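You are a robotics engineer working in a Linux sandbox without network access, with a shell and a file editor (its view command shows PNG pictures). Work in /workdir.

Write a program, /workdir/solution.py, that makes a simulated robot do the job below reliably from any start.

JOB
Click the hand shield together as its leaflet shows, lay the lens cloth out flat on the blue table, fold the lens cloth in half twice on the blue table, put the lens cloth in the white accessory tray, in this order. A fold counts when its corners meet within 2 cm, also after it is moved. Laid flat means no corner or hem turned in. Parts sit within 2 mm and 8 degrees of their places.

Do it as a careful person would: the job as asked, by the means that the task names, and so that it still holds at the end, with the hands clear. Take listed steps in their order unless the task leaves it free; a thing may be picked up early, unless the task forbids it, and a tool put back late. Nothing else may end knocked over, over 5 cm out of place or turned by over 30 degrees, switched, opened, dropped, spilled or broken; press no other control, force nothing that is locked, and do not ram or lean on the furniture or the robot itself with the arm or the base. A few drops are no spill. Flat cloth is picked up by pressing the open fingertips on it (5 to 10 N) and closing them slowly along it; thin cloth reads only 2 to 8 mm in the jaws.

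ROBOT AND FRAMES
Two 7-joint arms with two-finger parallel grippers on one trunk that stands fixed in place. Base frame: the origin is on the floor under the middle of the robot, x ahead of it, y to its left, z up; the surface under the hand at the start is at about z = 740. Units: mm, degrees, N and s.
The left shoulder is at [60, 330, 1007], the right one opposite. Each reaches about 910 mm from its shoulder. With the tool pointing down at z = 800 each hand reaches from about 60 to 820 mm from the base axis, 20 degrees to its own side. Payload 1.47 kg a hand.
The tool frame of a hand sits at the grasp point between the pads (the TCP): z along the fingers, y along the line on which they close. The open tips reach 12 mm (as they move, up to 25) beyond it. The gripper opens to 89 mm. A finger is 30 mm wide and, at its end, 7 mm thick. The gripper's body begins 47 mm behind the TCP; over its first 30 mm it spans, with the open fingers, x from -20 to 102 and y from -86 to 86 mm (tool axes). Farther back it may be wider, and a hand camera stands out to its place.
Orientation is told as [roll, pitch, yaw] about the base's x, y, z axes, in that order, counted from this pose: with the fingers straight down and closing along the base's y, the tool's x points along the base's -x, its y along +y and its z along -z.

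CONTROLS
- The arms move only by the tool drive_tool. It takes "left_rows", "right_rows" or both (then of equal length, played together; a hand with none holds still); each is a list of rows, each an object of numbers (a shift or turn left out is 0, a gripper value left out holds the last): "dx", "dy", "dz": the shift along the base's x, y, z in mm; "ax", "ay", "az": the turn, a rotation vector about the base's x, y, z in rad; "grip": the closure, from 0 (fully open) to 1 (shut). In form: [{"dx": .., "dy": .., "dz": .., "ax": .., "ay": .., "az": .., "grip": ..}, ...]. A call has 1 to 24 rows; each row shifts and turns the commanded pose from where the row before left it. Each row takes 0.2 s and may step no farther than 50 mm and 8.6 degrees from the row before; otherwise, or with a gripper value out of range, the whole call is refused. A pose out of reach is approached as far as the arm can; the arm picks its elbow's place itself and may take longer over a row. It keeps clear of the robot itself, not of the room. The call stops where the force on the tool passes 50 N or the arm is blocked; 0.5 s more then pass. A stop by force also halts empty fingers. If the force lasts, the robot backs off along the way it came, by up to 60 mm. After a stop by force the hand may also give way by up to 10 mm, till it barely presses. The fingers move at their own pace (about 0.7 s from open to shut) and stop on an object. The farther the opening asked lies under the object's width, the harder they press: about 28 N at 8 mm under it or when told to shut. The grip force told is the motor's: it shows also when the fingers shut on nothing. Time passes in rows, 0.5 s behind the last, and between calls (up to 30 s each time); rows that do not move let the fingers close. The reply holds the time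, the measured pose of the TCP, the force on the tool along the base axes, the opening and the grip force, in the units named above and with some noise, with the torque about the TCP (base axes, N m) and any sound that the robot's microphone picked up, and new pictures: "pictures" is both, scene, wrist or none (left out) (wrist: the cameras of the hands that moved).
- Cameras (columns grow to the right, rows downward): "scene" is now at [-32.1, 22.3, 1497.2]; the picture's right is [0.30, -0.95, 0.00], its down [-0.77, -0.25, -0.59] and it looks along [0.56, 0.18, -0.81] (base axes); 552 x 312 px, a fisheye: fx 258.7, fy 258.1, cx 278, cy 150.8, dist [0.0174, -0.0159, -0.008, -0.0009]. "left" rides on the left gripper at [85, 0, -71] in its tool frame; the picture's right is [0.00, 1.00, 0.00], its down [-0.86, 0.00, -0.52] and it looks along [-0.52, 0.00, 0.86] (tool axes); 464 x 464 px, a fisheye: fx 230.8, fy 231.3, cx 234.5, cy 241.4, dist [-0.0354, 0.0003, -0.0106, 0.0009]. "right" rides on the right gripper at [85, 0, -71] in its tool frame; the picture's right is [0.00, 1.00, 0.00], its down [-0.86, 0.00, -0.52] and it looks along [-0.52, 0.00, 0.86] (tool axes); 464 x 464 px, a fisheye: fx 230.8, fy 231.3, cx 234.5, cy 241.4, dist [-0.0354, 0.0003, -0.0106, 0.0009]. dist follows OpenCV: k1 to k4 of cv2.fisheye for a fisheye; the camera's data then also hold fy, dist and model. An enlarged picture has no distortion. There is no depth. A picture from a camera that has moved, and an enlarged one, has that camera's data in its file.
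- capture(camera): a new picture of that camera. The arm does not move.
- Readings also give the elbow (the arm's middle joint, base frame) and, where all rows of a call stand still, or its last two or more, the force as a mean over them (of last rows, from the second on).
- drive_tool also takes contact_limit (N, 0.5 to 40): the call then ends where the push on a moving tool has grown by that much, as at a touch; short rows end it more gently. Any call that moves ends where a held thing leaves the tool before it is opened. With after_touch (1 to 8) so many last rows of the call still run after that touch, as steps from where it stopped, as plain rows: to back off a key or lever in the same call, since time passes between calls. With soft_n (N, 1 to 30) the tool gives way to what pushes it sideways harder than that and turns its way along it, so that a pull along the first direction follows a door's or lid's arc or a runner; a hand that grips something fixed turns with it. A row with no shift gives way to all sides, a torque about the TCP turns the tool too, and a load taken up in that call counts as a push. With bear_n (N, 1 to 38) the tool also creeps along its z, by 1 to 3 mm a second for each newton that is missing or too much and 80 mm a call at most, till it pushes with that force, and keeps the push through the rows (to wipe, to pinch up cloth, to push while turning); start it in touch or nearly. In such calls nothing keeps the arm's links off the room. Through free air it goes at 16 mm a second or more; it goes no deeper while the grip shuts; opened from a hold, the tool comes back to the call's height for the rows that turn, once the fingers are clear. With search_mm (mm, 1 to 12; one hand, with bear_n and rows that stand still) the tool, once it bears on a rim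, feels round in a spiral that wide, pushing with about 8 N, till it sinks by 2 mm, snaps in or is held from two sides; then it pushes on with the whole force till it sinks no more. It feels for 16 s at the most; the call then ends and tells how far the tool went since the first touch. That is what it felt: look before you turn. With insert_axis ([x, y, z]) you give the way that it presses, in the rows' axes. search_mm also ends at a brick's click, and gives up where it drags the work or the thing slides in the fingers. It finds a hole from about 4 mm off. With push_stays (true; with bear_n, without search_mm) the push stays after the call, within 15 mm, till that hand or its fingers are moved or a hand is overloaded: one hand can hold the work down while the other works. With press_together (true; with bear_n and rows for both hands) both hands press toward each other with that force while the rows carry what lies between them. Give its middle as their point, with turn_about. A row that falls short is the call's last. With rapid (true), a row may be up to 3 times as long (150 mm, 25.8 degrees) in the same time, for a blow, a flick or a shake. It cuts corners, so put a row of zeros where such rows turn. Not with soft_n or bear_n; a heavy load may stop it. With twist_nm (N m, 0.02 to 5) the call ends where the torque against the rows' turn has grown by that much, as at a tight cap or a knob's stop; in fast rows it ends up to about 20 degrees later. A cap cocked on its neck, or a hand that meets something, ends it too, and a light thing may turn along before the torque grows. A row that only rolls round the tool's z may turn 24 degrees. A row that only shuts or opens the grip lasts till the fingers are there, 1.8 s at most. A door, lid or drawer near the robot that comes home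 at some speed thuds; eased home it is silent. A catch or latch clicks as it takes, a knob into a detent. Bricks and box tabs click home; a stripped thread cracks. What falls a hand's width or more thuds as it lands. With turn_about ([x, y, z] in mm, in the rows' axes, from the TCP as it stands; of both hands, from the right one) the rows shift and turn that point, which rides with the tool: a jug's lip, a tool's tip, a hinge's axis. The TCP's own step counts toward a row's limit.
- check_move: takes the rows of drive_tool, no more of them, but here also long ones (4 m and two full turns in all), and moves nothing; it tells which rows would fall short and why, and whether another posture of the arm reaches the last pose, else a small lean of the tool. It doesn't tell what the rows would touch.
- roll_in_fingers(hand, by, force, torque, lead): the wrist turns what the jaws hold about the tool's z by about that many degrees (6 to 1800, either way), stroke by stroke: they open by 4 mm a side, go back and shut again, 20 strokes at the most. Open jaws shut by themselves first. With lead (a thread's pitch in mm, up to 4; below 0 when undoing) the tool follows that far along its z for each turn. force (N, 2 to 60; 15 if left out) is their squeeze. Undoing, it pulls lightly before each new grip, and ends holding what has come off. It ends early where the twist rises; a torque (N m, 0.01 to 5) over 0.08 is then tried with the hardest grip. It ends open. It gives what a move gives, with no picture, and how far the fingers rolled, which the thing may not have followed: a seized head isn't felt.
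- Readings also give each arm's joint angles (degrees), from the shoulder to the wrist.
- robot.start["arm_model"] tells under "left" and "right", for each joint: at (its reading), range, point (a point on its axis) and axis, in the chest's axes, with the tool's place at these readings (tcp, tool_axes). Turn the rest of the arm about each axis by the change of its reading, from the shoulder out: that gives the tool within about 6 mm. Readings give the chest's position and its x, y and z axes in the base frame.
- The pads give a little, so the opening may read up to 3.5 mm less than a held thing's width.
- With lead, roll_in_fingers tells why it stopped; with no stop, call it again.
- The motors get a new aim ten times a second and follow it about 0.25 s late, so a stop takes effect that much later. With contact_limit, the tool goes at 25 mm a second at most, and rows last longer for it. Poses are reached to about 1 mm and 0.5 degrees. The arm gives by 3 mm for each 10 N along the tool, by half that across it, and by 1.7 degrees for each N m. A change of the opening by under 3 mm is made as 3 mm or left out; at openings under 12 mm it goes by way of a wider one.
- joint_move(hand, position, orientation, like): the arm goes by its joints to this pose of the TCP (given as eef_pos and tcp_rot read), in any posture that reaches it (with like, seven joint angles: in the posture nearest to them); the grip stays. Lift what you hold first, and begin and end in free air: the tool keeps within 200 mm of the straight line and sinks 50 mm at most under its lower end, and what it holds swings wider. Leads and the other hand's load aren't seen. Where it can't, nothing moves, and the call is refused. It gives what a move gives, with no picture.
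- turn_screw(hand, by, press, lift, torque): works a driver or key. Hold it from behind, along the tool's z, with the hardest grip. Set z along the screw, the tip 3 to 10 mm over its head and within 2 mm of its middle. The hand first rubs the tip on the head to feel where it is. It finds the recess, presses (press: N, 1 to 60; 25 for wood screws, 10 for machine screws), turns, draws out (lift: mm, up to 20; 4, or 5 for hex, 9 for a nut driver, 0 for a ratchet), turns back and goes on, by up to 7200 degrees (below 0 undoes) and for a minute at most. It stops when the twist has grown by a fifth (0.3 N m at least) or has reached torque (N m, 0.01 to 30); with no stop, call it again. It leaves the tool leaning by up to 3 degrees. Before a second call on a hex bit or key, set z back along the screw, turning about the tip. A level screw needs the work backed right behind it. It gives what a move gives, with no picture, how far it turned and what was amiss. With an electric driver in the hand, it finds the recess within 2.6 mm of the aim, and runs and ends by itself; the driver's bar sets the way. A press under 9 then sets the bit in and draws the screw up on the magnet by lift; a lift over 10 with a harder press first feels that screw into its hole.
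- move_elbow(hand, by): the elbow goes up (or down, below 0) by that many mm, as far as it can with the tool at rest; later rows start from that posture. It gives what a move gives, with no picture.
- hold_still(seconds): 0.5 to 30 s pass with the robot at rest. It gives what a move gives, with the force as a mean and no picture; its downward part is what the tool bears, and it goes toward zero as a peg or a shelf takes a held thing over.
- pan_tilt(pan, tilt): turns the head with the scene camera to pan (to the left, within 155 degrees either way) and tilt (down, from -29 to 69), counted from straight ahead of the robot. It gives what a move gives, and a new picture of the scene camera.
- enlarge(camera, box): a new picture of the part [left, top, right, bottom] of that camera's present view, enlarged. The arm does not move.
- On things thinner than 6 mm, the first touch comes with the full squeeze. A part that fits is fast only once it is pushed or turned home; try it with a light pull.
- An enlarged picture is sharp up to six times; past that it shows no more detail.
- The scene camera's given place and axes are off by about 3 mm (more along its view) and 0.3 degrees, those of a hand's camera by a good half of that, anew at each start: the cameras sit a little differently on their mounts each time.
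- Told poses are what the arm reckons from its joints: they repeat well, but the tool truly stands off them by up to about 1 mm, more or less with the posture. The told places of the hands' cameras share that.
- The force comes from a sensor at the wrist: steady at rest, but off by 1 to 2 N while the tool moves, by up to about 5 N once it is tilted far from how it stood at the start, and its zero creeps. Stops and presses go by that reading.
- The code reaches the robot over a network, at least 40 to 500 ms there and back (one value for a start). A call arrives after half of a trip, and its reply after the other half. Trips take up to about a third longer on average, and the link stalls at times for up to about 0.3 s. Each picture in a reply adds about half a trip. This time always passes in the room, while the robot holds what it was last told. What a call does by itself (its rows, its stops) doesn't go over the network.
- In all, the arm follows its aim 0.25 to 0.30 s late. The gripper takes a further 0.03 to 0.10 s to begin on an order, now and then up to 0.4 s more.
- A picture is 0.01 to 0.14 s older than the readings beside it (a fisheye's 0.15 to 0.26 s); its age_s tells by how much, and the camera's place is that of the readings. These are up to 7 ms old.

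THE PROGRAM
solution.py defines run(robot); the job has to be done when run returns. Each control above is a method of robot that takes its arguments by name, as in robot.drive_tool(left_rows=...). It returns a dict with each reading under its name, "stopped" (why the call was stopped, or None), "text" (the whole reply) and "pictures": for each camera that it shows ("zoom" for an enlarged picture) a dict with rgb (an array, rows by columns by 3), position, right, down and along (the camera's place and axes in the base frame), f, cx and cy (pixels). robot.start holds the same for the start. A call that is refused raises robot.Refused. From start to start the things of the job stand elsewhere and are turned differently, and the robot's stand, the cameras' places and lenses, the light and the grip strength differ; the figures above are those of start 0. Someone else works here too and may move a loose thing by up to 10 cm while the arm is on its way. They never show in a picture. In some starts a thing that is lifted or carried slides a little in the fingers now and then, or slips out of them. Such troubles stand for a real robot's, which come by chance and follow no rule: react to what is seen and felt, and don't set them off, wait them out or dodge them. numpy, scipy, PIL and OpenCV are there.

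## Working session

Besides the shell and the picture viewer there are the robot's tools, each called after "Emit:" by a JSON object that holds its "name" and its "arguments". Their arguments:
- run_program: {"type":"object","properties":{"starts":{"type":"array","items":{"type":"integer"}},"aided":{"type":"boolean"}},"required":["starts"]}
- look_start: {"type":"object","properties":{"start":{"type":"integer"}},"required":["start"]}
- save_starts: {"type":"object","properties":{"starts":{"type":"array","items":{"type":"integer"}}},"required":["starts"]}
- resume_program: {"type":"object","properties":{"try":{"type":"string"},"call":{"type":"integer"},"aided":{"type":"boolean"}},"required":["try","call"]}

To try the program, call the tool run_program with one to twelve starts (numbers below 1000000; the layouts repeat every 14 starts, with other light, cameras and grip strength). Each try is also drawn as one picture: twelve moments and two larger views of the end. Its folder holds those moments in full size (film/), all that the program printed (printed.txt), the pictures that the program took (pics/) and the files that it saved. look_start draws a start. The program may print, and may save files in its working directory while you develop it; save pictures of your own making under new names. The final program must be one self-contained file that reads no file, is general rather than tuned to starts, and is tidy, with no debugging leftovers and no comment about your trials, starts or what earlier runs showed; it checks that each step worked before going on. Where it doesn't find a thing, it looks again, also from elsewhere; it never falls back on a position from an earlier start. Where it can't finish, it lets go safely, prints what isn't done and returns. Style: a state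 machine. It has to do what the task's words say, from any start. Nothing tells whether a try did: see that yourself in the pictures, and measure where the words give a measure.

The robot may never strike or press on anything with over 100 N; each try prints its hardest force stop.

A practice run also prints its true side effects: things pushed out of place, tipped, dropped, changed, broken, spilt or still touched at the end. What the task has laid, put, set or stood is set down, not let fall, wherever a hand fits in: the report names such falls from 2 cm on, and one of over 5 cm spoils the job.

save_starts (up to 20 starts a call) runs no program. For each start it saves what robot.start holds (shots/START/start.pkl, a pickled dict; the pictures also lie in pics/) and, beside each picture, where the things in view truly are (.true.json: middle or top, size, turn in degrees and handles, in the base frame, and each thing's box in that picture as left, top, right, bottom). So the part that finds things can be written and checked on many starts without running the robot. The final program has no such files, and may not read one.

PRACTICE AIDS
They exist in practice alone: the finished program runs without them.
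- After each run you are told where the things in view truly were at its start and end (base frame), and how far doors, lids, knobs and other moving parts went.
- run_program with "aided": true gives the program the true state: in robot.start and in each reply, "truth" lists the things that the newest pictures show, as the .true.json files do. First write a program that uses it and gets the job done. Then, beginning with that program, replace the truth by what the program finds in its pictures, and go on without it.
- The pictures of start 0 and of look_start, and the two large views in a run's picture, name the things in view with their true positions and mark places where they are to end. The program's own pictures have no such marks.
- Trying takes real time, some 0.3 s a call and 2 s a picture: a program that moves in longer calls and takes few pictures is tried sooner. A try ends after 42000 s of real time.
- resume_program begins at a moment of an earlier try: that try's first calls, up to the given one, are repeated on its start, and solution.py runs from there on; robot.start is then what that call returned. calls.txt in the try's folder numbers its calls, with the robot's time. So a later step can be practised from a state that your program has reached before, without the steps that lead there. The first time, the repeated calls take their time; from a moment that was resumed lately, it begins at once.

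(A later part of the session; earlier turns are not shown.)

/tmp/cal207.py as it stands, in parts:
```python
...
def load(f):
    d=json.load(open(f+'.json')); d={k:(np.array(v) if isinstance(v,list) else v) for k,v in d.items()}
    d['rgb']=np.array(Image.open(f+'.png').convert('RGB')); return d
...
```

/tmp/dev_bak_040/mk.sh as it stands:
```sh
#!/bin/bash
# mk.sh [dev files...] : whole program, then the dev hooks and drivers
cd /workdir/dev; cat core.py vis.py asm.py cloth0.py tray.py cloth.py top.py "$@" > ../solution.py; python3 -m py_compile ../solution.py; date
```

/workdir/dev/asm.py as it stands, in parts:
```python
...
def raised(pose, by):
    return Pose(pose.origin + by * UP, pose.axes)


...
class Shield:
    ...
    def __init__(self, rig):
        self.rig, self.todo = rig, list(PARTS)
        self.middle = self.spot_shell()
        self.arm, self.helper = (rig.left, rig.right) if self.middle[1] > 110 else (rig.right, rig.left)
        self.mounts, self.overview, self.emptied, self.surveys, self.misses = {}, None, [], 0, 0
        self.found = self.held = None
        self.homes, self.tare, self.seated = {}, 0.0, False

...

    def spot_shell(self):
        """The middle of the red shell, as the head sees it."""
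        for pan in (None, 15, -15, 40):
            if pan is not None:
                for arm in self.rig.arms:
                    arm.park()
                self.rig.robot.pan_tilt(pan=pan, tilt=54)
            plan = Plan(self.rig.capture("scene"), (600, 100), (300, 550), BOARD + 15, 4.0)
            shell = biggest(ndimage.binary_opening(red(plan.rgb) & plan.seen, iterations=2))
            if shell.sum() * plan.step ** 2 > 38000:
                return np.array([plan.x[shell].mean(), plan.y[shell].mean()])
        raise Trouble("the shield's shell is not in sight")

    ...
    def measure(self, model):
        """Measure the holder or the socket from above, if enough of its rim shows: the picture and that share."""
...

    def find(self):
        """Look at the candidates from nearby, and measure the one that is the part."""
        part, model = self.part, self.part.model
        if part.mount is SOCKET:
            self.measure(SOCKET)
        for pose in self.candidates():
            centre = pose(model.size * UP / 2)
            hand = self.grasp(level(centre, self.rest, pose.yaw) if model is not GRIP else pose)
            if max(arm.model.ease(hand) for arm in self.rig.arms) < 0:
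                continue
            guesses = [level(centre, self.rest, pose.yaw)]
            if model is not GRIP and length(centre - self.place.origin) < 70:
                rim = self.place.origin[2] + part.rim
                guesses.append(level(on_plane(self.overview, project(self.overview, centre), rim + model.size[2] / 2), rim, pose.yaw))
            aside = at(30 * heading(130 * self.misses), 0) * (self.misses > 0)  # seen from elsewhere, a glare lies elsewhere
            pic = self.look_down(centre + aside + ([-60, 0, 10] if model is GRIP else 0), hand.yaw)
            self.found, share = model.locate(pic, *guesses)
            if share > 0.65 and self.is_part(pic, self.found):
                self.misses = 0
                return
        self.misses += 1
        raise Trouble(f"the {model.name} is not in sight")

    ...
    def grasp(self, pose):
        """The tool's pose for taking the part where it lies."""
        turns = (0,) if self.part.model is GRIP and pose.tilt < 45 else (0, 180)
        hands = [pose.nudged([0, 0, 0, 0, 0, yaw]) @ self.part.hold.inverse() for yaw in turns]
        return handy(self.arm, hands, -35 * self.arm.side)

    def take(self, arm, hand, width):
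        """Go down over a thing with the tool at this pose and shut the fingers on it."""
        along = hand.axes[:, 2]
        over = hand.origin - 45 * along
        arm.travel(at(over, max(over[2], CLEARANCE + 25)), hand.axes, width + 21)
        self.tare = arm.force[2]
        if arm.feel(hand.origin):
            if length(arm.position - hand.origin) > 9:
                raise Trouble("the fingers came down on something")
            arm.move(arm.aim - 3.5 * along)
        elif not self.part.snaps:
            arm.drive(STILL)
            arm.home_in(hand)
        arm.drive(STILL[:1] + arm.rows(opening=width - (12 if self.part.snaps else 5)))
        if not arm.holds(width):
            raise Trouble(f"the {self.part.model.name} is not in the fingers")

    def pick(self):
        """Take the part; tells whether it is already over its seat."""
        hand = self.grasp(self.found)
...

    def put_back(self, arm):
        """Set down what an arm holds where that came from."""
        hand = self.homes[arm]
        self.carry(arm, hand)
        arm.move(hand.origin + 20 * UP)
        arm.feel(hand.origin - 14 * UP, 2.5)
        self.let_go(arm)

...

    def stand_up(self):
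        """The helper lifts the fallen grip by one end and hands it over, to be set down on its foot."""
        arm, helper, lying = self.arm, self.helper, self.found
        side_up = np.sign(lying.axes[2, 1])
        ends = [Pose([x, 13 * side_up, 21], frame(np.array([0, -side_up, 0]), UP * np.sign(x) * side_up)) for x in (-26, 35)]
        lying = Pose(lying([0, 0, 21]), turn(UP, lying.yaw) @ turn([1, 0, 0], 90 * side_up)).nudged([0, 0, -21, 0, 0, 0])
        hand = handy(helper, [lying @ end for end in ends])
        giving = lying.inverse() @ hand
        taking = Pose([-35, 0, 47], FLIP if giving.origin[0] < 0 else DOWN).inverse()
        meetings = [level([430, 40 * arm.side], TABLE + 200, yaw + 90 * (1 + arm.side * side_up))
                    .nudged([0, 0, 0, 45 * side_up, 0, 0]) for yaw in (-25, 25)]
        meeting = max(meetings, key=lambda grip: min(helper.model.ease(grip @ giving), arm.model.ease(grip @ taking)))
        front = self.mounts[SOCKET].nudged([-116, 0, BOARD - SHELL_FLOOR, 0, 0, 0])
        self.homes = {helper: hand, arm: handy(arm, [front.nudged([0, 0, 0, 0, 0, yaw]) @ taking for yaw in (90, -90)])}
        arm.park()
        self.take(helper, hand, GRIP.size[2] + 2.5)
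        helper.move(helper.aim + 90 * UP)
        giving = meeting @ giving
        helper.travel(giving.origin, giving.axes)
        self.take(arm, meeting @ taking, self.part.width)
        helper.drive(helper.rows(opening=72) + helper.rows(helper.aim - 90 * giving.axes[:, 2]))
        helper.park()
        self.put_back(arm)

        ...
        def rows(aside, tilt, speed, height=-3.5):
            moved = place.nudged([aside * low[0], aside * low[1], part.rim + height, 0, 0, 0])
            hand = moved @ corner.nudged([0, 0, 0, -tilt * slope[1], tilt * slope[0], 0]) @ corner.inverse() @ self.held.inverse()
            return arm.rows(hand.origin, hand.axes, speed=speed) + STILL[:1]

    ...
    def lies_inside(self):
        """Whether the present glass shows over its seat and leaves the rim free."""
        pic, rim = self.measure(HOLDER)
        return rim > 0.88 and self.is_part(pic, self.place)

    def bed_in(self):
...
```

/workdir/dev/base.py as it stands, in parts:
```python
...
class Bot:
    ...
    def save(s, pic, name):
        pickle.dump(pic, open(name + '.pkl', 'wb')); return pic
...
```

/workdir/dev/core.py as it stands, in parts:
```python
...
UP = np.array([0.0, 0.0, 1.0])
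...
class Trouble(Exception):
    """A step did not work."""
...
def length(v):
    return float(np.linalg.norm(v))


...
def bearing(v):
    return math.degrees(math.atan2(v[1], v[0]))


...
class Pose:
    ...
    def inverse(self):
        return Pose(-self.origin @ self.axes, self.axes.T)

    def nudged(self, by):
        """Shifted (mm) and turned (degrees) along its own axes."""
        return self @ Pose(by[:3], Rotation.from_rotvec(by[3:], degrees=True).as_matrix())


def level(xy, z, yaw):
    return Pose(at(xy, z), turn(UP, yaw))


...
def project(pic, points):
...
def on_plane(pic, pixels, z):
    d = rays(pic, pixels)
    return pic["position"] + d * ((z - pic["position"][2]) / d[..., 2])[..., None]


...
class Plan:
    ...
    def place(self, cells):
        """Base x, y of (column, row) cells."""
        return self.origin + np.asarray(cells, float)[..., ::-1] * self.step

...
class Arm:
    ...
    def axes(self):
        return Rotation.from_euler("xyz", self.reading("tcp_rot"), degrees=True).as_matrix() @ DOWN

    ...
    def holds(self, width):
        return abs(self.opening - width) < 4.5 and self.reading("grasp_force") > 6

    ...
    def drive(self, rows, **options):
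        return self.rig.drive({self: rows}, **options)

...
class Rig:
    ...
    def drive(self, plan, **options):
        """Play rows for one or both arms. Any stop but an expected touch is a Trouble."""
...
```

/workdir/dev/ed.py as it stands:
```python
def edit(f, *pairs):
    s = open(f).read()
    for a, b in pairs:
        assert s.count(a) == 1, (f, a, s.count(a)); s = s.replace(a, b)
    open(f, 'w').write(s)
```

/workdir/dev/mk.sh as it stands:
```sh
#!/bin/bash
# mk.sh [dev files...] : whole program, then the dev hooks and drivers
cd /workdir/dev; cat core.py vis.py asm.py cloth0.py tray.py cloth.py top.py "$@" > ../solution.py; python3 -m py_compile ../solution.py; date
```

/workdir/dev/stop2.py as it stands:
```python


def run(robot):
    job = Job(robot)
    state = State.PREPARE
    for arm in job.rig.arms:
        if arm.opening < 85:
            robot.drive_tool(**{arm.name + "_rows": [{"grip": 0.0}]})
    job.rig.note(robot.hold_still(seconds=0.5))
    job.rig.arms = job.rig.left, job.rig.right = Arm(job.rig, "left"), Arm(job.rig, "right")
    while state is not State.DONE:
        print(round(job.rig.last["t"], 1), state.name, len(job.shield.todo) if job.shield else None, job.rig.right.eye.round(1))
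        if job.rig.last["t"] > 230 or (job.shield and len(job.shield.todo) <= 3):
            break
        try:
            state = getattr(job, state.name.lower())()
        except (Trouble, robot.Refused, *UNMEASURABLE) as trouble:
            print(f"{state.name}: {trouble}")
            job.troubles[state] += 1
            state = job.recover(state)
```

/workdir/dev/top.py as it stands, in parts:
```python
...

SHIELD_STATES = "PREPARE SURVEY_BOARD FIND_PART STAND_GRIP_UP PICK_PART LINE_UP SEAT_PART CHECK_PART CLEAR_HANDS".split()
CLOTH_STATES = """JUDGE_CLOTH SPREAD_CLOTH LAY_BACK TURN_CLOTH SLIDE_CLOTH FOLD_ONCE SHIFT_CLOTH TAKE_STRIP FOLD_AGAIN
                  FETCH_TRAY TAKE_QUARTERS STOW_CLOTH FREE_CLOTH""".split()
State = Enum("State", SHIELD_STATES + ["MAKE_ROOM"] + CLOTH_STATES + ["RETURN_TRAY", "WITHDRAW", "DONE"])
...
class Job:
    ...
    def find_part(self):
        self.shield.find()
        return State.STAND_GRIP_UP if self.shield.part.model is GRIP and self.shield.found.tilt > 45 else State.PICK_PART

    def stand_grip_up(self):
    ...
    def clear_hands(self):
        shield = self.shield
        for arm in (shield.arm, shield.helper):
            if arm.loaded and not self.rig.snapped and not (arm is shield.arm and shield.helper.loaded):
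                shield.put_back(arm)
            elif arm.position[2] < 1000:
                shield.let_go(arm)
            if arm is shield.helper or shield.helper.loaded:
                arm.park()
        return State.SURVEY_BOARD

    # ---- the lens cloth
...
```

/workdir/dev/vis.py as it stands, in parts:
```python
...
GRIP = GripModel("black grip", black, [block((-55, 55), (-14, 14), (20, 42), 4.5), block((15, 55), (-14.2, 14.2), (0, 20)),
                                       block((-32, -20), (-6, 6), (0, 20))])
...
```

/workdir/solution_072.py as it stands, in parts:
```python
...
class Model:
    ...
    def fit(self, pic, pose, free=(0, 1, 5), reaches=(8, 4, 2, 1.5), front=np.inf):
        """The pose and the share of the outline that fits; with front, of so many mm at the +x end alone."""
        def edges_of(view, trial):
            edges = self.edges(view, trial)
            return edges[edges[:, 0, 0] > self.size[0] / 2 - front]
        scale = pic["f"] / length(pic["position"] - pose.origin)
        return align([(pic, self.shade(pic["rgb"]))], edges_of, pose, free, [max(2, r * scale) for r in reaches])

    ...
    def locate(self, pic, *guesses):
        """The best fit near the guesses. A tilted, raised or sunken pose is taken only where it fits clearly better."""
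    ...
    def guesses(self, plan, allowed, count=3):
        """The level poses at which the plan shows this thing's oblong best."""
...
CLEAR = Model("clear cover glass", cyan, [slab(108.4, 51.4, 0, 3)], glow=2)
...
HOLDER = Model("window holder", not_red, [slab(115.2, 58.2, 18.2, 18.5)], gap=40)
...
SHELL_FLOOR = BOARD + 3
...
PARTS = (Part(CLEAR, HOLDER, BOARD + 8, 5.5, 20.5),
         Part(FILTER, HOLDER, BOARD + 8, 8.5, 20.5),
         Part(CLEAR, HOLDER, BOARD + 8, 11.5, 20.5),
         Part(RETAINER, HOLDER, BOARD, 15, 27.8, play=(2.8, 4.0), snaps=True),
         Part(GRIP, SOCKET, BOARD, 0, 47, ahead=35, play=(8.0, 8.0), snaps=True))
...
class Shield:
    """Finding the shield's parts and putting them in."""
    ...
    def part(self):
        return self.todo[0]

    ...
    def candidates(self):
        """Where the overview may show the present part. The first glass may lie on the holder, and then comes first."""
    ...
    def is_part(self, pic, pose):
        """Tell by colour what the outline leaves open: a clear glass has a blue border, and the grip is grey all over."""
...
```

Emit:
{"name": "resume_program", "arguments": {"try": "072_start207", "call": 37}}

```text
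start 207: the program ran to its end; ended at 231 s after 93 calls; force stops 0; side effects: none; picture: runs/074_start207/film.png
truly, at the start (base frame, mm): clear cover glass middle [690.0, -188.0, 759.0], turned -90.0 degrees; dark green filter glass middle [610.0, -188.0, 759.0], turned -90.0 degrees; clear cover glass middle [530.0, -188.0, 759.0], turned -90.0 degrees; yellow glass retainer middle [419.0, -261.0, 755.0], turned -126.0 degrees; black shield grip middle [434.0, 5.0, 771.0], turned 0.0 degrees; lens cloth middle [609.0, 289.0, 760.0], its own corners [[601.0, 386.0, 741.0], [653.0, 289.0, 742.0], [552.0, 202.0, 742.0], [566.0, 228.0, 778.0]], 18% lying open; blue table top [720.0, 290.0, 740.0], turned -90.0 degrees; white accessory tray top [596.0, 521.0, 744.0], turned -103.0 degrees; short kitting board middle [570.0, -70.0, 749.0], turned -90.0 degrees; hand shield middle [604.0, 8.0, 766.0], turned -90.0 degrees
truly, at the end (base frame, mm): clear cover glass middle [690.0, -188.0, 759.0], turned -90.0 degrees; dark green filter glass middle [610.0, -188.0, 759.0], turned -90.0 degrees; clear cover glass middle [651.0, -6.0, 767.0], turned -90.0 degrees; yellow glass retainer middle [418.0, -261.0, 755.0], turned -125.0 degrees; black shield grip middle [434.0, 5.0, 771.0], turned 0.0 degrees; lens cloth middle [609.0, 289.0, 760.0], its own corners [[601.0, 386.0, 741.0], [653.0, 289.0, 742.0], [552.0, 202.0, 742.0], [566.0, 228.0, 778.0]], 18% lying open; blue table top [720.0, 290.0, 740.0], turned -90.0 degrees; white accessory tray top [596.0, 521.0, 744.0], turned -103.0 degrees; short kitting board middle [570.0, -70.0, 749.0], turned -90.0 degrees; hand shield middle [604.0, 21.0, 766.0], turned -90.0 degrees; white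 accessory tray middle [596.0, 521.0, 755.0], turned -103.0 degrees; shield leaflet middle [882.0, 244.0, 873.0], turned -96.0 degrees
71.7 PREPARE None [ 85.   0. -71.]
76.6 SURVEY_BOARD 5 [ 85.4   1.2 -72.5]
84.2 FIND_PART 5 [ 85.4   1.2 -72.5]
87.7 PICK_PART 5 [ 85.4   1.2 -72.5]
PICK_PART: the clear cover glass is not in the fingers
96.7 CLEAR_HANDS 5 [ 85.4   1.2 -72.5]
106.3 SURVEY_BOARD 5 [ 85.4   1.2 -72.5]
SURVEY_BOARD: the clear cover glass has slid out over the rim
134.3 CLEAR_HANDS 5 [ 85.4   1.2 -72.5]
137.8 SURVEY_BOARD 5 [ 85.4   1.2 -72.5]
145.3 FIND_PART 5 [ 85.4   1.2 -72.5]
148.4 PICK_PART 5 [ 85.4   1.2 -72.5]
PICK_PART: the clear cover glass is not in the fingers
156.5 CLEAR_HANDS 5 [ 85.4   1.2 -72.5]
165.4 SURVEY_BOARD 5 [ 85.4   1.2 -72.5]
172.9 FIND_PART 5 [ 85.4   1.2 -72.5]
175.5 PICK_PART 5 [ 85.4   1.2 -72.5]
PICK_PART: the clear cover glass is not in the fingers
183.4 CLEAR_HANDS 5 [ 85.4   1.2 -72.5]
192.0 SURVEY_BOARD 5 [ 85.4   1.2 -72.5]
199.7 FIND_PART 5 [ 85.4   1.2 -72.5]
202.9 PICK_PART 5 [ 85.4   1.2 -72.5]
PICK_PART: the clear cover glass is not in the fingers
210.8 CLEAR_HANDS 5 [ 85.4   1.2 -72.5]
219.9 SURVEY_BOARD 5 [ 85.4   1.2 -72.5]
227.5 FIND_PART 5 [ 85.4   1.2 -72.5]
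230.1 PICK_PART 5 [ 85.4   1.2 -72.5]
```

```bash
cd /workdir; cp solution_072.py solution.py
```

```text
(no output)
```

```bash
cd /workdir; sed -n 37,93p runs/074_start207/calls.txt | cut -c1-120 | paste - - - ; ls runs/074_start207/pics | grep png | tr '\n' ' '; python3 - <<'E'
from PIL import Image
import glob,json
fs=[f for f in sorted(glob.glob('runs/074_start207/pics/*_right.png'))]
sel=[f for f in fs if json.load(open(f[:-4]+'.json'))['position'][2]<960][1:13]
print(sel)
W=Image.new('RGB',(1800,1200))
for i,f in enumerate(sel):
    W.paste(Image.open(f).convert('RGB').crop((112,10,352,290)).resize((343,400),Image.LANCZOS),((i%5)*360,(i//5)*400))
W.save('/tmp/m074.png')
E
grep -n "def stances" -B12 -A12 dev/vis.py | head -80
```

```text
37 68.7 s capture	38 70.5 s drive_tool	39 71.7 s hold_still
40 72.0 s capture	41 72.4 s enlarge	42 72.9 s enlarge
43 73.7 s capture	44 74.0 s enlarge	45 74.5 s enlarge
46 75.1 s capture	47 76.6 s drive_tool	48 80.1 s drive_tool
49 80.4 s capture	50 84.2 s drive_tool	51 84.6 s capture
52 87.7 s drive_tool	53 88.0 s capture	54 91.2 s drive_tool
55 94.1 s drive_tool	56 95.2 s drive_tool	57 96.7 s drive_tool
58 97.9 s drive_tool	59 99.3 s drive_tool	60 100.4 s drive_tool
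61 102.4 s drive_tool	62 104.8 s drive_tool	63 106.3 s drive_tool
64 109.7 s drive_tool	65 110.0 s capture	66 114.6 s drive_tool
67 115.0 s capture	68 117.0 s drive_tool	69 118.9 s drive_tool
70 124.5 s drive_tool	71 130.2 s drive_tool	72 132.0 s drive_tool
73 134.3 s drive_tool	74 134.6 s capture	75 136.4 s drive_tool
76 137.8 s drive_tool	77 141.2 s drive_tool	78 141.5 s capture
79 145.3 s drive_tool	80 145.6 s capture	81 148.4 s drive_tool
82 148.7 s capture	83 151.0 s drive_tool	84 153.6 s drive_tool
85 154.8 s drive_tool	86 156.5 s drive_tool	87 157.8 s drive_tool
88 159.2 s drive_tool	89 160.4 s drive_tool	90 162.2 s drive_tool
91 164.0 s drive_tool	92 165.4 s drive_tool	93 168.8 s drive_tool
049_right.png 053_left.png 054_zoom.png 055_zoom.png 056_right.png 057_zoom.png 058_zoom.png 059_scene.png 063_right.png 065_right.png 068_right.png 083_right.png 086_right.png 095_right.png 100_right.png 102_right.png 104_right.png 119_right.png 121_right.png 124_right.png 137_right.png 140_right.png 142_right.png 156_right.png 158_right.png 160_right.png ['runs/074_start207/pics/056_right.png', 'runs/074_start207/pics/065_right.png', 'runs/074_start207/pics/068_right.png', 'runs/074_start207/pics/086_right.png', 'runs/074_start207/pics/095_right.png', 'runs/074_start207/pics/102_right.png', 'runs/074_start207/pics/104_right.png', 'runs/074_start207/pics/121_right.png', 'runs/074_start207/pics/124_right.png', 'runs/074_start207/pics/140_right.png', 'runs/074_start207/pics/142_right.png', 'runs/074_start207/pics/158_right.png']
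141-                            if abs(s[0, 0]) >= self.gap / 2
142-                            and all(cv2.pointPolygonTest(other, flatten(s[0]).tolist(), True) < -0.3 for other in others)]
143-        return np.array(samples)
144-
145-    def fit(self, pic, pose, free=(0, 1, 5), reaches=(8, 4, 2, 1.5), front=np.inf):
146-        """The pose and the share of the outline that fits; with front, of so many mm at the +x end alone."""
147-        def edges_of(view, trial):
148-            edges = self.edges(view, trial)
149-            return edges[edges[:, 0, 0] > self.size[0] / 2 - front]
150-        scale = pic["f"] / length(pic["position"] - pose.origin)
151-        return align([(pic, self.shade(pic["rgb"]))], edges_of, pose, free, [max(2, r * scale) for r in reaches])
152-
153:    def stances(self, guess):
154-        """The ways in which it may rest at a guessed place, each with the freedoms that this leaves."""
155-        yield guess, (0, 1, 5)
156-
157-    def locate(self, pic, *guesses):
158-        """The best fit near the guesses. A tilted, raised or sunken pose is taken only where it fits clearly better."""
159-        fits = []
160-        resting = [(*self.fit(pic, stance, free, (11, 7, 3, 1.5)), free) for guess in guesses for stance, free in self.stances(guess)]
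161-        for pose, share, free in sorted(resting, key=lambda fit: -fit[1])[:2]:
162-            best = share
163-            for nearer in (0, 16, -14):
164-                if best > 0.85:
165-                    break
--
194-        for _ in range(count):
195-            cell = np.unravel_index(best.argmax(), best.shape)
196-            if best[cell] < 4:
197-                break
198-            poses.append(level([plan.x[cell], plan.y[cell]], plan.z - self.size[2], best_yaw[cell]))
199-            best[np.hypot(plan.x - plan.x[cell], plan.y - plan.y[cell]) < 35] = 0
200-        return poses
201-
202-
203-class GripModel(Model):
204-    """The grip has a foot at one end, and may have fallen on its side."""
205-
206:    def stances(self, guess):
207-        for yaw in (guess.yaw, guess.yaw + 180):
208-            upright = level(guess.origin, guess.origin[2], yaw)
209-            yield upright, (0, 1, 5)
210-            for roll in (90, -90):
211-                for middle in (12, 30):
212-                    yield upright.nudged([0, 0, 14, roll, 0, 0]).nudged([0, 0, -middle, 0, 0, 0]), (0, 2, 4)
213-
214-
215-def calibrate(arm):
216-    """Find the hand camera's colour cast and dimness from the grey gripper, and its true place from the open fingers."""
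217-    half = arm.opening / 2
218-    edges = np.concatenate([e for s in (-1, 1) for e in (
```

View /tmp/m074.png

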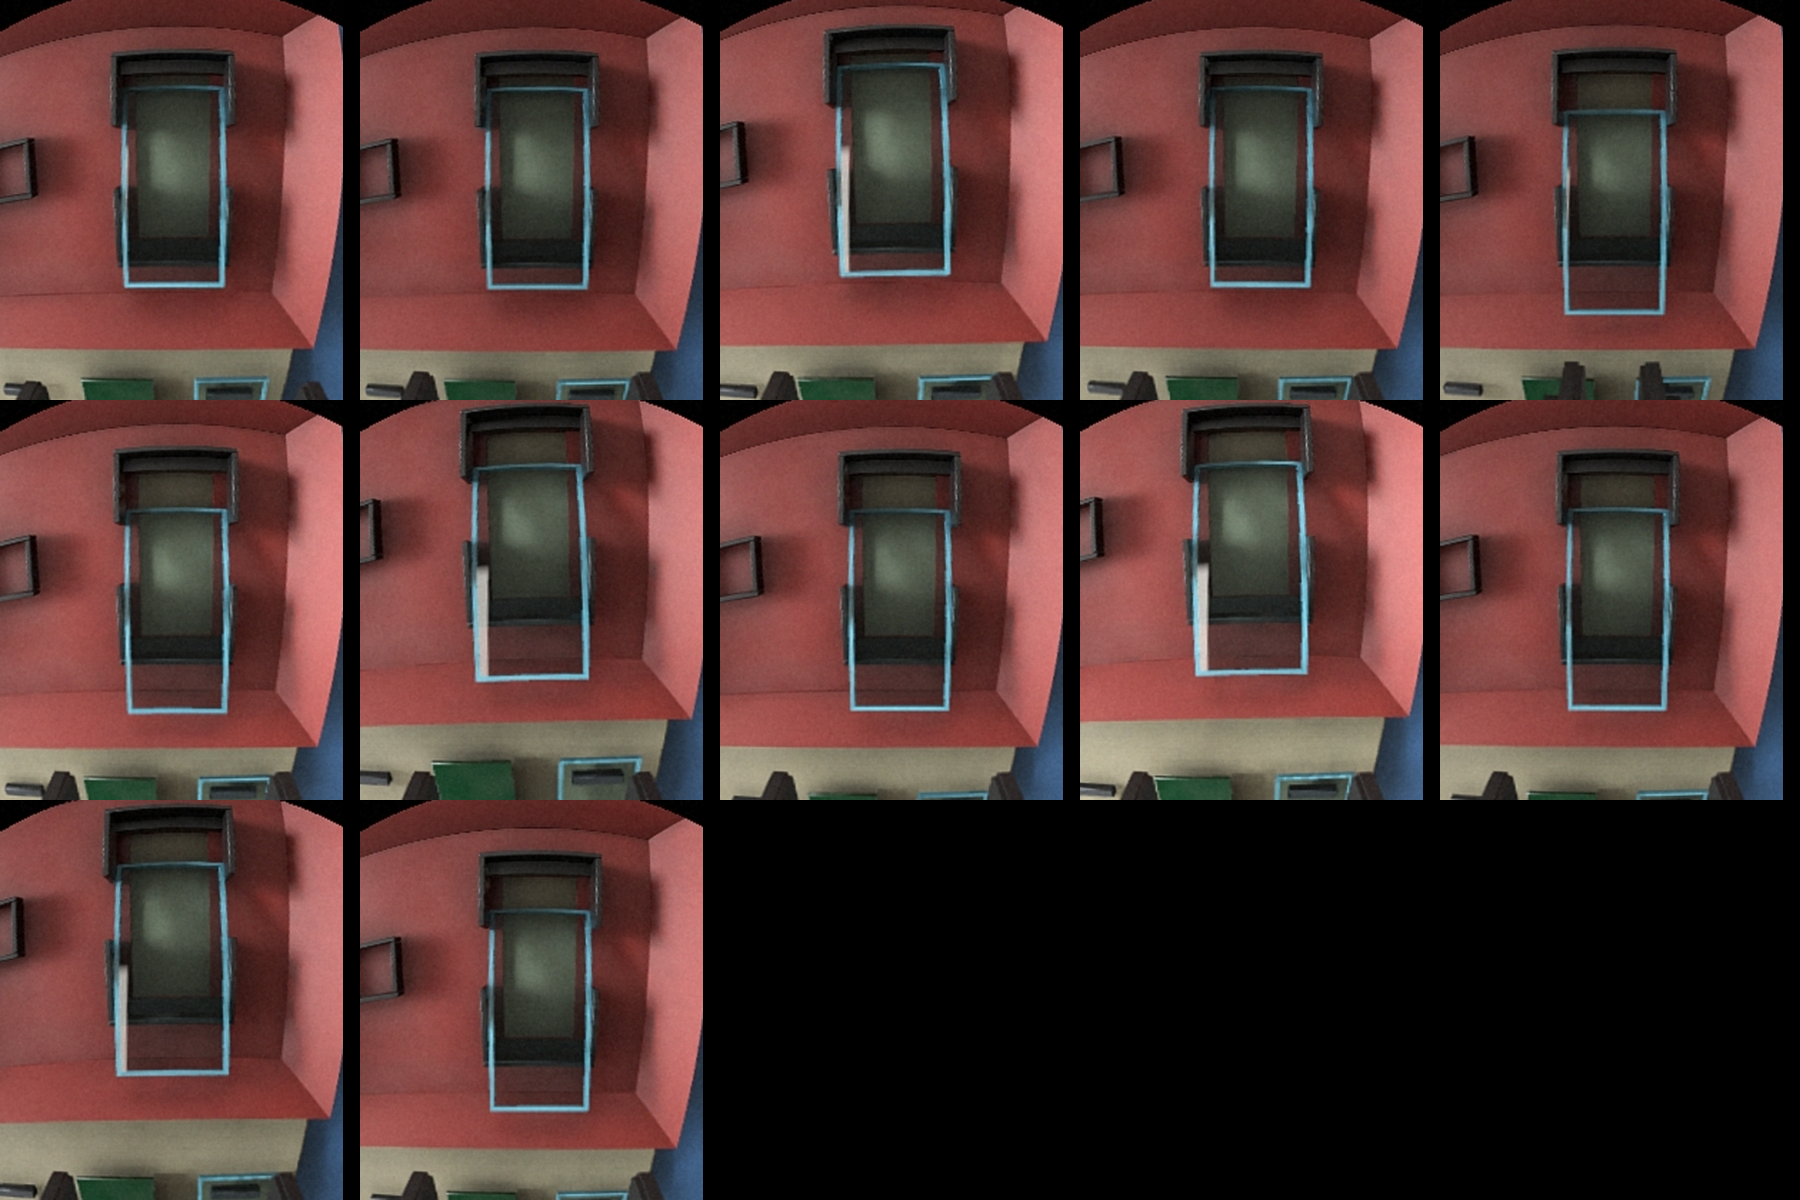

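```bash
cd /workdir; cat > /tmp/off074.py <<'E'
import sys, json, numpy as np
sys.path.insert(0,'/workdir')
from PIL import Image
from solution_072 import *
def load(f):
    d=json.load(open(f+'.json')); d={k:(np.array(v) if isinstance(v,list) else v) for k,v in d.items()}
    d['rgb']=np.array(Image.open(f+'.png').convert('RGB')).astype(np.float32); return d
P='runs/074_start207/pics/'
for ov,me,near in (('063','065','068'),('100','102','104'),('119','121','124'),('137','140','142'),('156','158','160')):
    sh=Shield.__new__(Shield); sh.todo=list(PARTS); sh.emptied=[]
    pic=load(P+me+'_right'); yaw=bearing(-pic['down'][:2]*1.0)
    pose,rim=HOLDER.fit(pic,level(pic['position'][:2],SHELL_FLOOR,yaw),(0,1,2,5))
    sh.mounts={HOLDER:pose}; sh.middle=pose.origin[:2]-[46,0]; sh.overview=load(P+ov+'_right')
    c=sh.candidates()[0]; model=CLEAR; part=PARTS[0]
    centre=c(model.size*UP/2); guesses=[level(centre,sh.rest,c.yaw)]
    r=sh.place.origin[2]+part.rim
    guesses.append(level(on_plane(sh.overview,project(sh.overview,centre),r+1.5),r,c.yaw))
    n=load(P+near+'_right'); f,share=model.locate(n,*guesses)
    e=sh.place.inverse()@f
    print(near,'cand',(sh.place.inverse()@c).origin.round(1),'found',e.origin.round(1),'tilt',round(e.tilt,1),'yaw',round(e.yaw,1),round(share,2),sh.is_part(n,f), 'ahead',f.inverse()(sh.place.origin).round(1))
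E
python3 /tmp/off074.py; grep -n "def rows" -A28 dev/core.py; grep -n "def feel" -A16 dev/core.py; grep -n "def home_in" -A14 dev/core.py; grep -n "^class Pose" -A40 dev/core.py
```

```text
068 cand [-10.3  -3.3  -0.4] found [-13.6  -0.5   4.6] tilt 12.5 yaw 0.0 0.99 True ahead [14.3  0.5 -1.6]
104 cand [-193.4  -41.8   -0.5] found [-195.2  -40.6   -0.5] tilt 0.0 yaw 0.3 0.71 True ahead [195.4  39.4   0.5]
124 cand [-24.1  -4.8  -0.4] found [-27.3  -0.3   6.4] tilt 14.1 yaw -0.0 0.98 True ahead [28.   0.3  0.5]
142 cand [-23.7  -3.3  -0.4] found [-27.   -0.3   5.8] tilt 13.9 yaw -0.1 0.99 True ahead [27.6  0.3  0.9]
160 cand [-25.1  -3.9  -0.4] found [-26.9  -0.4   5.8] tilt 13.8 yaw 0.0 1.0 True ahead [27.5  0.4  0.8]
307:    def rows(self, position=None, axes=None, opening=None, speed=240.0, count=None):
308-        """Rows for a straight move from the commanded pose, which is moved on to its end."""
309-        position = self.aim if position is None else np.asarray(position, float)
310-        axes = self.aim_axes if axes is None else axes
311-        shift, spin = position - self.aim, rotvec(axes @ self.aim_axes.T)
312-        count = count or max(1, math.ceil(length(shift) / (0.2 * speed)), math.ceil(length(spin) / 0.145))
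313-        row = dict(zip(("dx", "dy", "dz", "ax", "ay", "az"), map(float, np.r_[shift, spin] / count)))
314-        if opening is not None:
315-            row["grip"] = grip_for(opening)
316-        self.aim, self.aim_axes = position.copy(), axes
317-        return [dict(row) for _ in range(count)]
318-
319-    def drive(self, rows, **options):
320-        return self.rig.drive({self: rows}, **options)
321-
322-    def move(self, position=None, axes=None, opening=None, speed=240.0, **options):
323-        return self.drive(self.rows(position, axes, opening, speed), **options)
324-
325-    def home_in(self, goal):
326-        """Correct the command until the readings show the goal, along the tool's x."""
327-        for _ in range(3):
328-            way = goal.axes[:, 0]
329-            miss = (goal.origin - self.position) @ way
330-            if abs(miss) < 0.6:
331-                return
332-            self.drive(self.rows(self.aim + 0.7 * miss * way) + STILL)
333-
334-    def feel(self, position, limit=4.0):
335-        """Move slowly; tells whether the tool touched something on the way."""
334:    def feel(self, position, limit=4.0):
335-        """Move slowly; tells whether the tool touched something on the way."""
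336-        return bool(self.move(position, speed=25, contact_limit=limit)["stopped"])
337-
338-    def travel(self, position, axes, opening=None):
339-        """Go through free air to a pose, by the joints where a straight move would wind up the wrist."""
340-        position = np.asarray(position, float)
341-        goal = self.model.posture(position, axes)
342-        if goal is None:
343-            raise Trouble(f"the {self.name} hand does not reach {np.round(position)}")
344-        if np.abs(goal - self.joints)[[2, 4]].max() > 1.2 or not self.passable(position, axes):
345-            self.move(at(self.aim, max(self.aim[2], 910)))
346-            self.aim, self.aim_axes = at(position, max(position[2], 910)), axes
347-            self.rig.call([self], "joint_move", hand=self.name, position=self.aim.tolist(),
348-                          orientation=angles_of(axes), like=np.degrees(goal).tolist())
349-            self.sync()
350-        self.drive(self.rows(position, axes, opening) + STILL)
325:    def home_in(self, goal):
326-        """Correct the command until the readings show the goal, along the tool's x."""
327-        for _ in range(3):
328-            way = goal.axes[:, 0]
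329-            miss = (goal.origin - self.position) @ way
330-            if abs(miss) < 0.6:
331-                return
332-            self.drive(self.rows(self.aim + 0.7 * miss * way) + STILL)
333-
334-    def feel(self, position, limit=4.0):
335-        """Move slowly; tells whether the tool touched something on the way."""
336-        return bool(self.move(position, speed=25, contact_limit=limit)["stopped"])
337-
338-    def travel(self, position, axes, opening=None):
339-        """Go through free air to a pose, by the joints where a straight move would wind up the wrist."""
85:class Pose:
86-    """Where a thing is: its origin and its axes."""
87-
88-    def __init__(self, origin, axes=np.eye(3)):
89-        self.origin, self.axes = np.array(origin, float), axes
90-
91-    @property
92-    def yaw(self):
93-        return bearing(self.axes[:, 0])
94-
95-    @property
96-    def tilt(self):
97-        return math.degrees(math.acos(np.clip(self.axes[2, 2], -1, 1)))
98-
99-    def __call__(self, points):
100-        return self.origin + np.asarray(points, float) @ self.axes.T
101-
102-    def __matmul__(self, other):
103-        return Pose(self(other.origin), self.axes @ other.axes)
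104-
105-    def inverse(self):
106-        return Pose(-self.origin @ self.axes, self.axes.T)
107-
108-    def nudged(self, by):
109-        """Shifted (mm) and turned (degrees) along its own axes."""
110-        return self @ Pose(by[:3], Rotation.from_rotvec(by[3:], degrees=True).as_matrix())
111-
112-
113-def level(xy, z, yaw):
114-    return Pose(at(xy, z), turn(UP, yaw))
115-
116-
117-# ---------------------------------------------------------------- cameras
118-
119-def project(pic, points):
120-    d = np.asarray(points, float) - pic["position"]
121-    x, y, z = d @ pic["right"], d @ pic["down"], d @ pic["along"]
122-    if pic.get("model") == "fisheye":
123-        r = np.maximum(np.hypot(x, y), 1e-9)
124-        t = np.arctan2(r, z)
125-        s = t * np.polyval(np.r_[pic["dist"][::-1], 1], t * t) / r
```

```bash
cd /workdir/dev; cp top.py top_072.py; python3 - <<'E'
from ed import edit
edit('asm.py',
('''    def spot_shell(self):
''','''    @property
    def along_holder(self):
        """Whether the part that was found is a glass that has slipped and lies lengthwise in or on the holder."""
        lying = self.place.inverse() @ self.found
        near = abs(lying.origin[0]) < 55 and abs(lying.origin[1]) < 3 and abs(lying.axes[1, 0]) < 0.09
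        return near and not self.part.snaps and self.arm in self.homes

    def spot_shell(self):
'''),
('''        if not arm.holds(width):
            raise Trouble(f"the {self.part.model.name} is not in the fingers")
''','''        if not arm.holds(width):
            if arm.loaded:
                arm.drive(arm.rows(opening=width + 21))
            raise Trouble(f"the {self.part.model.name} is not in the fingers")
'''),
('''    def put_back(self, arm):
        """Set down what an arm holds where that came from."""
        hand = self.homes[arm]
''','''    def put_back(self, arm, hand=None):
        """Set down what an arm holds where that came from."""
        hand = hand or self.homes[arm]
'''),
('''    def stand_up(self):
''','''    def lift_out(self):
        """Take a glass that lies along the holder through the gaps in its walls, and lay it back where it waited."""
        rise = max(0.0, -self.found.inverse()(self.place.origin)[2])
        hand = self.grasp(raised(self.place, rise / 2))
        self.take(self.arm, hand, self.part.width)
        lying = hand.inverse() @ self.found
        if lying.axes[0, 0] < 0:
            lying = lying.nudged([0, 0, 0, 0, 0, 180])
        self.put_back(self.arm, self.homes[self.arm] @ self.part.hold @ lying.inverse())

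    def stand_up(self):
'''))
edit('top.py',
('''SHIELD_STATES = "PREPARE SURVEY_BOARD FIND_PART STAND_GRIP_UP PICK_PART LINE_UP SEAT_PART CHECK_PART CLEAR_HANDS".split()
''','''SHIELD_STATES = """PREPARE SURVEY_BOARD FIND_PART LIFT_GLASS_OUT STAND_GRIP_UP PICK_PART LINE_UP SEAT_PART CHECK_PART
                   CLEAR_HANDS""".split()
'''),
('''        self.shield.find()
        return State.STAND_GRIP_UP if self.shield.part.model is GRIP and self.shield.found.tilt > 45 else State.PICK_PART
''','''        shield = self.shield
        shield.find()
        if shield.along_holder:
            return State.LIFT_GLASS_OUT
        return State.STAND_GRIP_UP if shield.part.model is GRIP and shield.found.tilt > 45 else State.PICK_PART

    def lift_glass_out(self):
        self.shield.lift_out()
        raise Trouble("the glass had to be taken off the holder")
'''))
E
python3 - <<'E'
import re
s=open('/workdir/dev/top.py').read()
s=s.replace('''        self.shield.lift_out()
        raise Trouble("the glass had to be taken off the holder")
''','''        self.shield.lift_out()
        self.troubles[State.LIFT_GLASS_OUT] += 1
        return State.SURVEY_BOARD
''')
open('/workdir/dev/top.py','w').write(s)
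s=open('/workdir/dev/stop2.py').read()
s=s.replace('''        try:
''','''        if state is State.SURVEY_BOARD and not job.shield.homes and len(job.shield.todo) == 5:
            job.shield.homes[job.shield.arm] = job.shield.grasp(level([530, -188], 757.3, -90))
        try:
''').replace("> 230","> 300")
open('/workdir/dev/stop2.py','w').write(s)
E
./mk.sh stop2.py
```

```text
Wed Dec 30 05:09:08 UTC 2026
```

Emit:
{"name": "resume_program", "arguments": {"try": "072_start207", "call": 37}}

```text
start 207: the program ran to its end; ended at 309 s after 139 calls; force stops 0; side effects: none; picture: runs/075_start207/film.png
truly, at the start (base frame, mm): clear cover glass middle [690.0, -188.0, 759.0], turned -90.0 degrees; dark green filter glass middle [610.0, -188.0, 759.0], turned -90.0 degrees; clear cover glass middle [530.0, -188.0, 759.0], turned -90.0 degrees; yellow glass retainer middle [419.0, -261.0, 755.0], turned -126.0 degrees; black shield grip middle [434.0, 5.0, 771.0], turned 0.0 degrees; lens cloth middle [609.0, 289.0, 760.0], its own corners [[601.0, 386.0, 741.0], [653.0, 289.0, 742.0], [552.0, 202.0, 742.0], [566.0, 228.0, 778.0]], 18% lying open; blue table top [720.0, 290.0, 740.0], turned -90.0 degrees; white accessory tray top [596.0, 521.0, 744.0], turned -103.0 degrees; short kitting board middle [570.0, -70.0, 749.0], turned -90.0 degrees; hand shield middle [604.0, 8.0, 766.0], turned -90.0 degrees
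truly, at the end (base frame, mm): clear cover glass middle [529.0, -186.0, 759.0], turned -90.0 degrees; dark green filter glass middle [610.0, -188.0, 759.0], turned -90.0 degrees; clear cover glass middle [529.0, -187.0, 762.0], turned -90.0 degrees; yellow glass retainer middle [418.0, -261.0, 755.0], turned -125.0 degrees; black shield grip middle [434.0, 5.0, 771.0], turned 0.0 degrees; lens cloth middle [609.0, 289.0, 760.0], its own corners [[601.0, 386.0, 741.0], [653.0, 289.0, 742.0], [552.0, 202.0, 742.0], [566.0, 228.0, 778.0]], 18% lying open; blue table top [720.0, 290.0, 740.0], turned -90.0 degrees; white accessory tray top [596.0, 521.0, 744.0], turned -103.0 degrees; short kitting board middle [570.0, -70.0, 749.0], turned -90.0 degrees; hand shield middle [603.0, 16.0, 766.0], turned -89.0 degrees; white accessory tray middle [596.0, 521.0, 755.0], turned -103.0 degrees
71.7 PREPARE None [ 85.   0. -71.]
76.7 SURVEY_BOARD 5 [ 85.4   1.2 -72.5]
84.1 FIND_PART 5 [ 85.4   1.2 -72.5]
86.8 LIFT_GLASS_OUT 5 [ 85.4   1.2 -72.5]
LIFT_GLASS_OUT: stopped in row 1 (right hand): the held thing left the tool; the commanded pose is now the measured one
97.7 CLEAR_HANDS 5 [ 85.4   1.2 -72.5]
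100.7 SURVEY_BOARD 5 [ 85.4   1.2 -72.5]
108.2 FIND_PART 5 [ 85.4   1.2 -72.5]
112.1 PICK_PART 5 [ 85.4   1.2 -72.5]
120.2 LINE_UP 5 [ 85.4   1.2 -72.5]
LINE_UP: the clear cover glass does not go in
146.2 LINE_UP 5 [ 85.4   1.2 -72.5]
LINE_UP: stopped in row 5 (right hand): the held thing left the tool; the commanded pose is now the measured one
151.2 CLEAR_HANDS 5 [ 85.4   1.2 -72.5]
154.4 SURVEY_BOARD 5 [ 85.4   1.2 -72.5]
161.9 FIND_PART 5 [ 85.4   1.2 -72.5]
164.5 PICK_PART 5 [ 85.4   1.2 -72.5]
174.1 LINE_UP 5 [ 85.4   1.2 -72.5]
LINE_UP: the clear cover glass does not go in
199.4 LINE_UP 5 [ 85.4   1.2 -72.5]
LINE_UP: the window holder is not where it was
208.4 CLEAR_HANDS 5 [ 85.4   1.2 -72.5]
218.3 SURVEY_BOARD 5 [ 85.4   1.2 -72.5]
SURVEY_BOARD: the clear cover glass has slid out over the rim
245.4 CLEAR_HANDS 5 [ 85.4   1.2 -72.5]
248.9 SURVEY_BOARD 5 [ 85.4   1.2 -72.5]
256.4 FIND_PART 5 [ 85.4   1.2 -72.5]
259.7 LIFT_GLASS_OUT 5 [ 85.4   1.2 -72.5]
275.4 SURVEY_BOARD 5 [ 85.4   1.2 -72.5]
282.8 FIND_PART 5 [ 85.4   1.2 -72.5]
287.6 PICK_PART 5 [ 85.4   1.2 -72.5]
296.2 LINE_UP 5 [ 85.4   1.2 -72.5]
LINE_UP: the part has slid in the fingers
299.7 CLEAR_HANDS 5 [ 85.4   1.2 -72.5]
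309.3 SURVEY_BOARD 5 [ 85.4   1.2 -72.5]
```

```bash
cd /workdir; cp solution_072.py solution.py
```

```text
(no output)
```

```bash
cd /workdir/dev; python3 - <<'E'
from ed import edit
edit('asm.py',
('''        self.found = self.held = None
''','''        self.found = self.held = self.holder_view = None
'''),
('''    def find(self):
        """Look at the candidates from nearby, and measure the one that is the part."""
        part, model = self.part, self.part.model
''','''    def leans_out(self):
        """Whether the last look at the holder shows the present glass leaning on an end wall, as it may after a slip."""
        part, pic = self.part, self.holder_view
        guesses = [self.place.nudged([x, 0, part.rim / 2, 0, -math.degrees(np.sign(x) * part.rim / (95 - abs(x))), 0])
                   for x in (-40, -26, -12, 12, 26, 40)]
        self.found, share = part.model.locate(pic, *guesses)
        aside = length((self.found.origin - self.place.origin)[:2])
        return share > 0.88 and aside > 6 and self.along_holder and self.is_part(pic, self.found)

    def find(self):
        """Look at the candidates from nearby, and measure the one that is the part."""
        part, model = self.part, self.part.model
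        if self.homes and not part.snaps and self.leans_out():
            return
'''),
('''        pic, rim = self.measure(HOLDER)
        return rim > 0.88 and self.is_part(pic, self.place)
''','''        self.holder_view, rim = self.measure(HOLDER)
        return rim > 0.88 and self.is_part(self.holder_view, self.place)
'''))
E
cat core.py vis.py asm.py cloth0.py tray.py cloth.py top.py > /tmp/cand.py
cat > /tmp/off3.py <<'E'
import sys, json, glob, numpy as np
sys.path.insert(0,'/tmp')
from PIL import Image
from cand import *
from multiprocessing import Pool
def load(f):
    d=json.load(open(f[:-4]+'.json')); d={k:(np.array(v) if isinstance(v,list) else v) for k,v in d.items()}
    d['rgb']=np.array(Image.open(f).convert('RGB')).astype(np.float32); return d
def job(f):
    pic=load(f)
    if abs(pic['position'][2]-931)>4: return None
    body=pic['rgb'][395:440,150:320].reshape(-1,3); grey=body[body.max(1)<=max(249,np.percentile(body.max(1),5))].mean(0)+1
    g=grey.max()/grey; pic['rgb']=np.minimum(pic['rgb']*g,255).astype(np.float32)
    yaw=bearing(-pic['down'][:2]*1.0)
    try: pose,rim=HOLDER.fit(pic,level(pic['position'][:2],SHELL_FLOOR,yaw),(0,1,2,5))
    except Exception: return None
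    if rim<0.8: return None
    out=[]
    for k in range(3):
        sh=Shield.__new__(Shield); sh.todo=list(PARTS)[k:]; sh.mounts={HOLDER:pose}; sh.arm=1; sh.homes={1:1}; sh.holder_view=pic
        try: r=sh.leans_out()
        except Exception as e: r=repr(e)
        e=sh.place.inverse()@sh.found
        out.append(f"{'YES' if r is True or r is np.True_ else r if isinstance(r,str) else 'no'} {e.origin.round(0)} t{e.tilt:.0f}")
    return f[11:]+'  '+' | '.join(out)
fs=[]
for d in sorted(glob.glob('/workdir/runs/072_start*'))+['/workdir/runs/074_start207','/workdir/runs/075_start207']:
    l=sorted(glob.glob(d+'/pics/*_right.png')+glob.glob(d+'/pics/*_left.png'),key=lambda f:int(f.split('/')[-1].split('_')[0]))
    fs+=[f for f in l if int(f.split('/')[-1].split('_')[0])<230 and abs(json.load(open(f[:-4]+'.json'))['position'][2]-931)<4]
print(len(fs))
with Pool(4) as p: R=[r for r in p.map(job,fs) if r]
print(len(R))
for r in R:
    if 'YES' in r or 'start207' in r or 'Error' in r: print(r)
E
cd /workdir; nproc; OMP_NUM_THREADS=1 timeout 200 python3 /tmp/off3.py
```

```text
2
101
101
ns/072_start207/pics/014_right.png  no [10.  7. -9.] t1 | no [10.  7. -9.] t1 | no [ 10.   7. -15.] t1
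ns/072_start207/pics/037_right.png  no [-1.  1.  8.] t10 | no [-5.  4.  6.] t2 | no [-2.  1.  3.] t5
ns/072_start207/pics/046_right.png  YES [-14.  -0.   7.] t9 | no [-12.   1.  -0.] t11 | YES [-14.  -0.  -2.] t13
ns/072_start207/pics/056_right.png  no [-32.  -1.   8.] t11 | no [-34.   2.   4.] t11 | YES [-31.  -0.   0.] t15
ns/072_start207/pics/066_right.png  YES [-48.  -1.   9.] t14 | no [-49.   1.   1.] t22 | YES [-48.  -0.   4.] t18
ns/072_start207/pics/131_right.png  YES [-41.  -0.   8.] t16 | no [-44.   2.   6.] t11 | YES [-41.  -0.   2.] t16
ns/072_start207/pics/163_right.png  no [-33.  -1.   8.] t11 | no [-36.   2.   4.] t11 | YES [-32.  -0.   1.] t15
ns/072_start207/pics/224_right.png  no [3. 4. 9.] t1 | no [2. 4. 9.] t0 | no [3. 4. 3.] t1
ns/074_start207/pics/049_right.png  YES [-14.  -0.   7.] t9 | no [-15.   2.   2.] t16 | YES [-14.  -0.  -1.] t13
ns/074_start207/pics/056_right.png  YES [-14.  -0.   7.] t9 | no [-15.   2.   2.] t16 | YES [-14.  -0.  -1.] t13
ns/074_start207/pics/065_right.png  YES [-14.  -0.   7.] t9 | no [-15.   2.   2.] t16 | YES [-14.  -0.  -1.] t13
ns/074_start207/pics/086_right.png  YES [-14.  -0.   7.] t9 | no [-15.   2.   2.] t17 | YES [-14.  -1.  -1.] t12
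ns/074_start207/pics/095_right.png  no [-29.  -0.   7.] t11 | no [-31.   2.   3.] t11 | YES [-28.  -0.  -0.] t14
ns/074_start207/pics/102_right.png  YES [-29.  -0.   7.] t11 | no [-31.   2.   3.] t11 | YES [-28.  -0.   0.] t14
ns/074_start207/pics/121_right.png  no [-28.  -0.   7.] t11 | no [-30.   2.   3.] t11 | YES [-27.  -0.  -0.] t15
ns/074_start207/pics/140_right.png  YES [-28.  -1.   7.] t11 | no [-30.   2.   3.] t11 | YES [-27.  -0.   0.] t14
ns/074_start207/pics/158_right.png  no [-27.  -1.   7.] t11 | no [-29.   2.   3.] t11 | YES [-27.  -0.  -0.] t14
ns/075_start207/pics/050_right.png  YES [-14.  -0.   7.] t9 | no [-15.   2.   2.] t15 | YES [-14.  -0.  -1.] t13
ns/075_start207/pics/056_right.png  YES [-14.  -0.   7.] t9 | no [-15.   2.   2.] t16 | YES [-14.  -0.  -1.] t13
ns/075_start207/pics/066_right.png  YES [-14.  -0.   7.] t9 | no [-15.   2.   2.] t16 | YES [-14.  -0.  -2.] t12
ns/075_start207/pics/084_right.png  YES [-15.   0.   7.] t9 | no [-17.   3.   1.] t14 | YES [-15.   0.  -1.] t13
ns/075_start207/pics/121_right.png  no [-12.   0.   4.] t11 | no [ 4. -3. 10.] t5 | YES [-11.   0.  -2.] t13
ns/075_start207/pics/164_right.png  YES [-10.   0.   6.] t9 | no [-12.   2.   1.] t14 | YES [-10.   0.  -2.] t13
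ns/075_start207/pics/173_right.png  YES [-27.  -1.   7.] t11 | no [-29.   1.   3.] t11 | YES [-26.  -1.  -0.] t14
ns/075_start207/pics/180_right.png  YES [-27.  -1.   7.] t11 | no [-29.   2.   3.] t11 | YES [-26.  -1.  -0.] t14
ns/075_start207/pics/196_right.png  no [ 10.   7. -10.] t1 | no [ 9.  7. -9.] t0 | no [ 10.   7. -16.] t1
```

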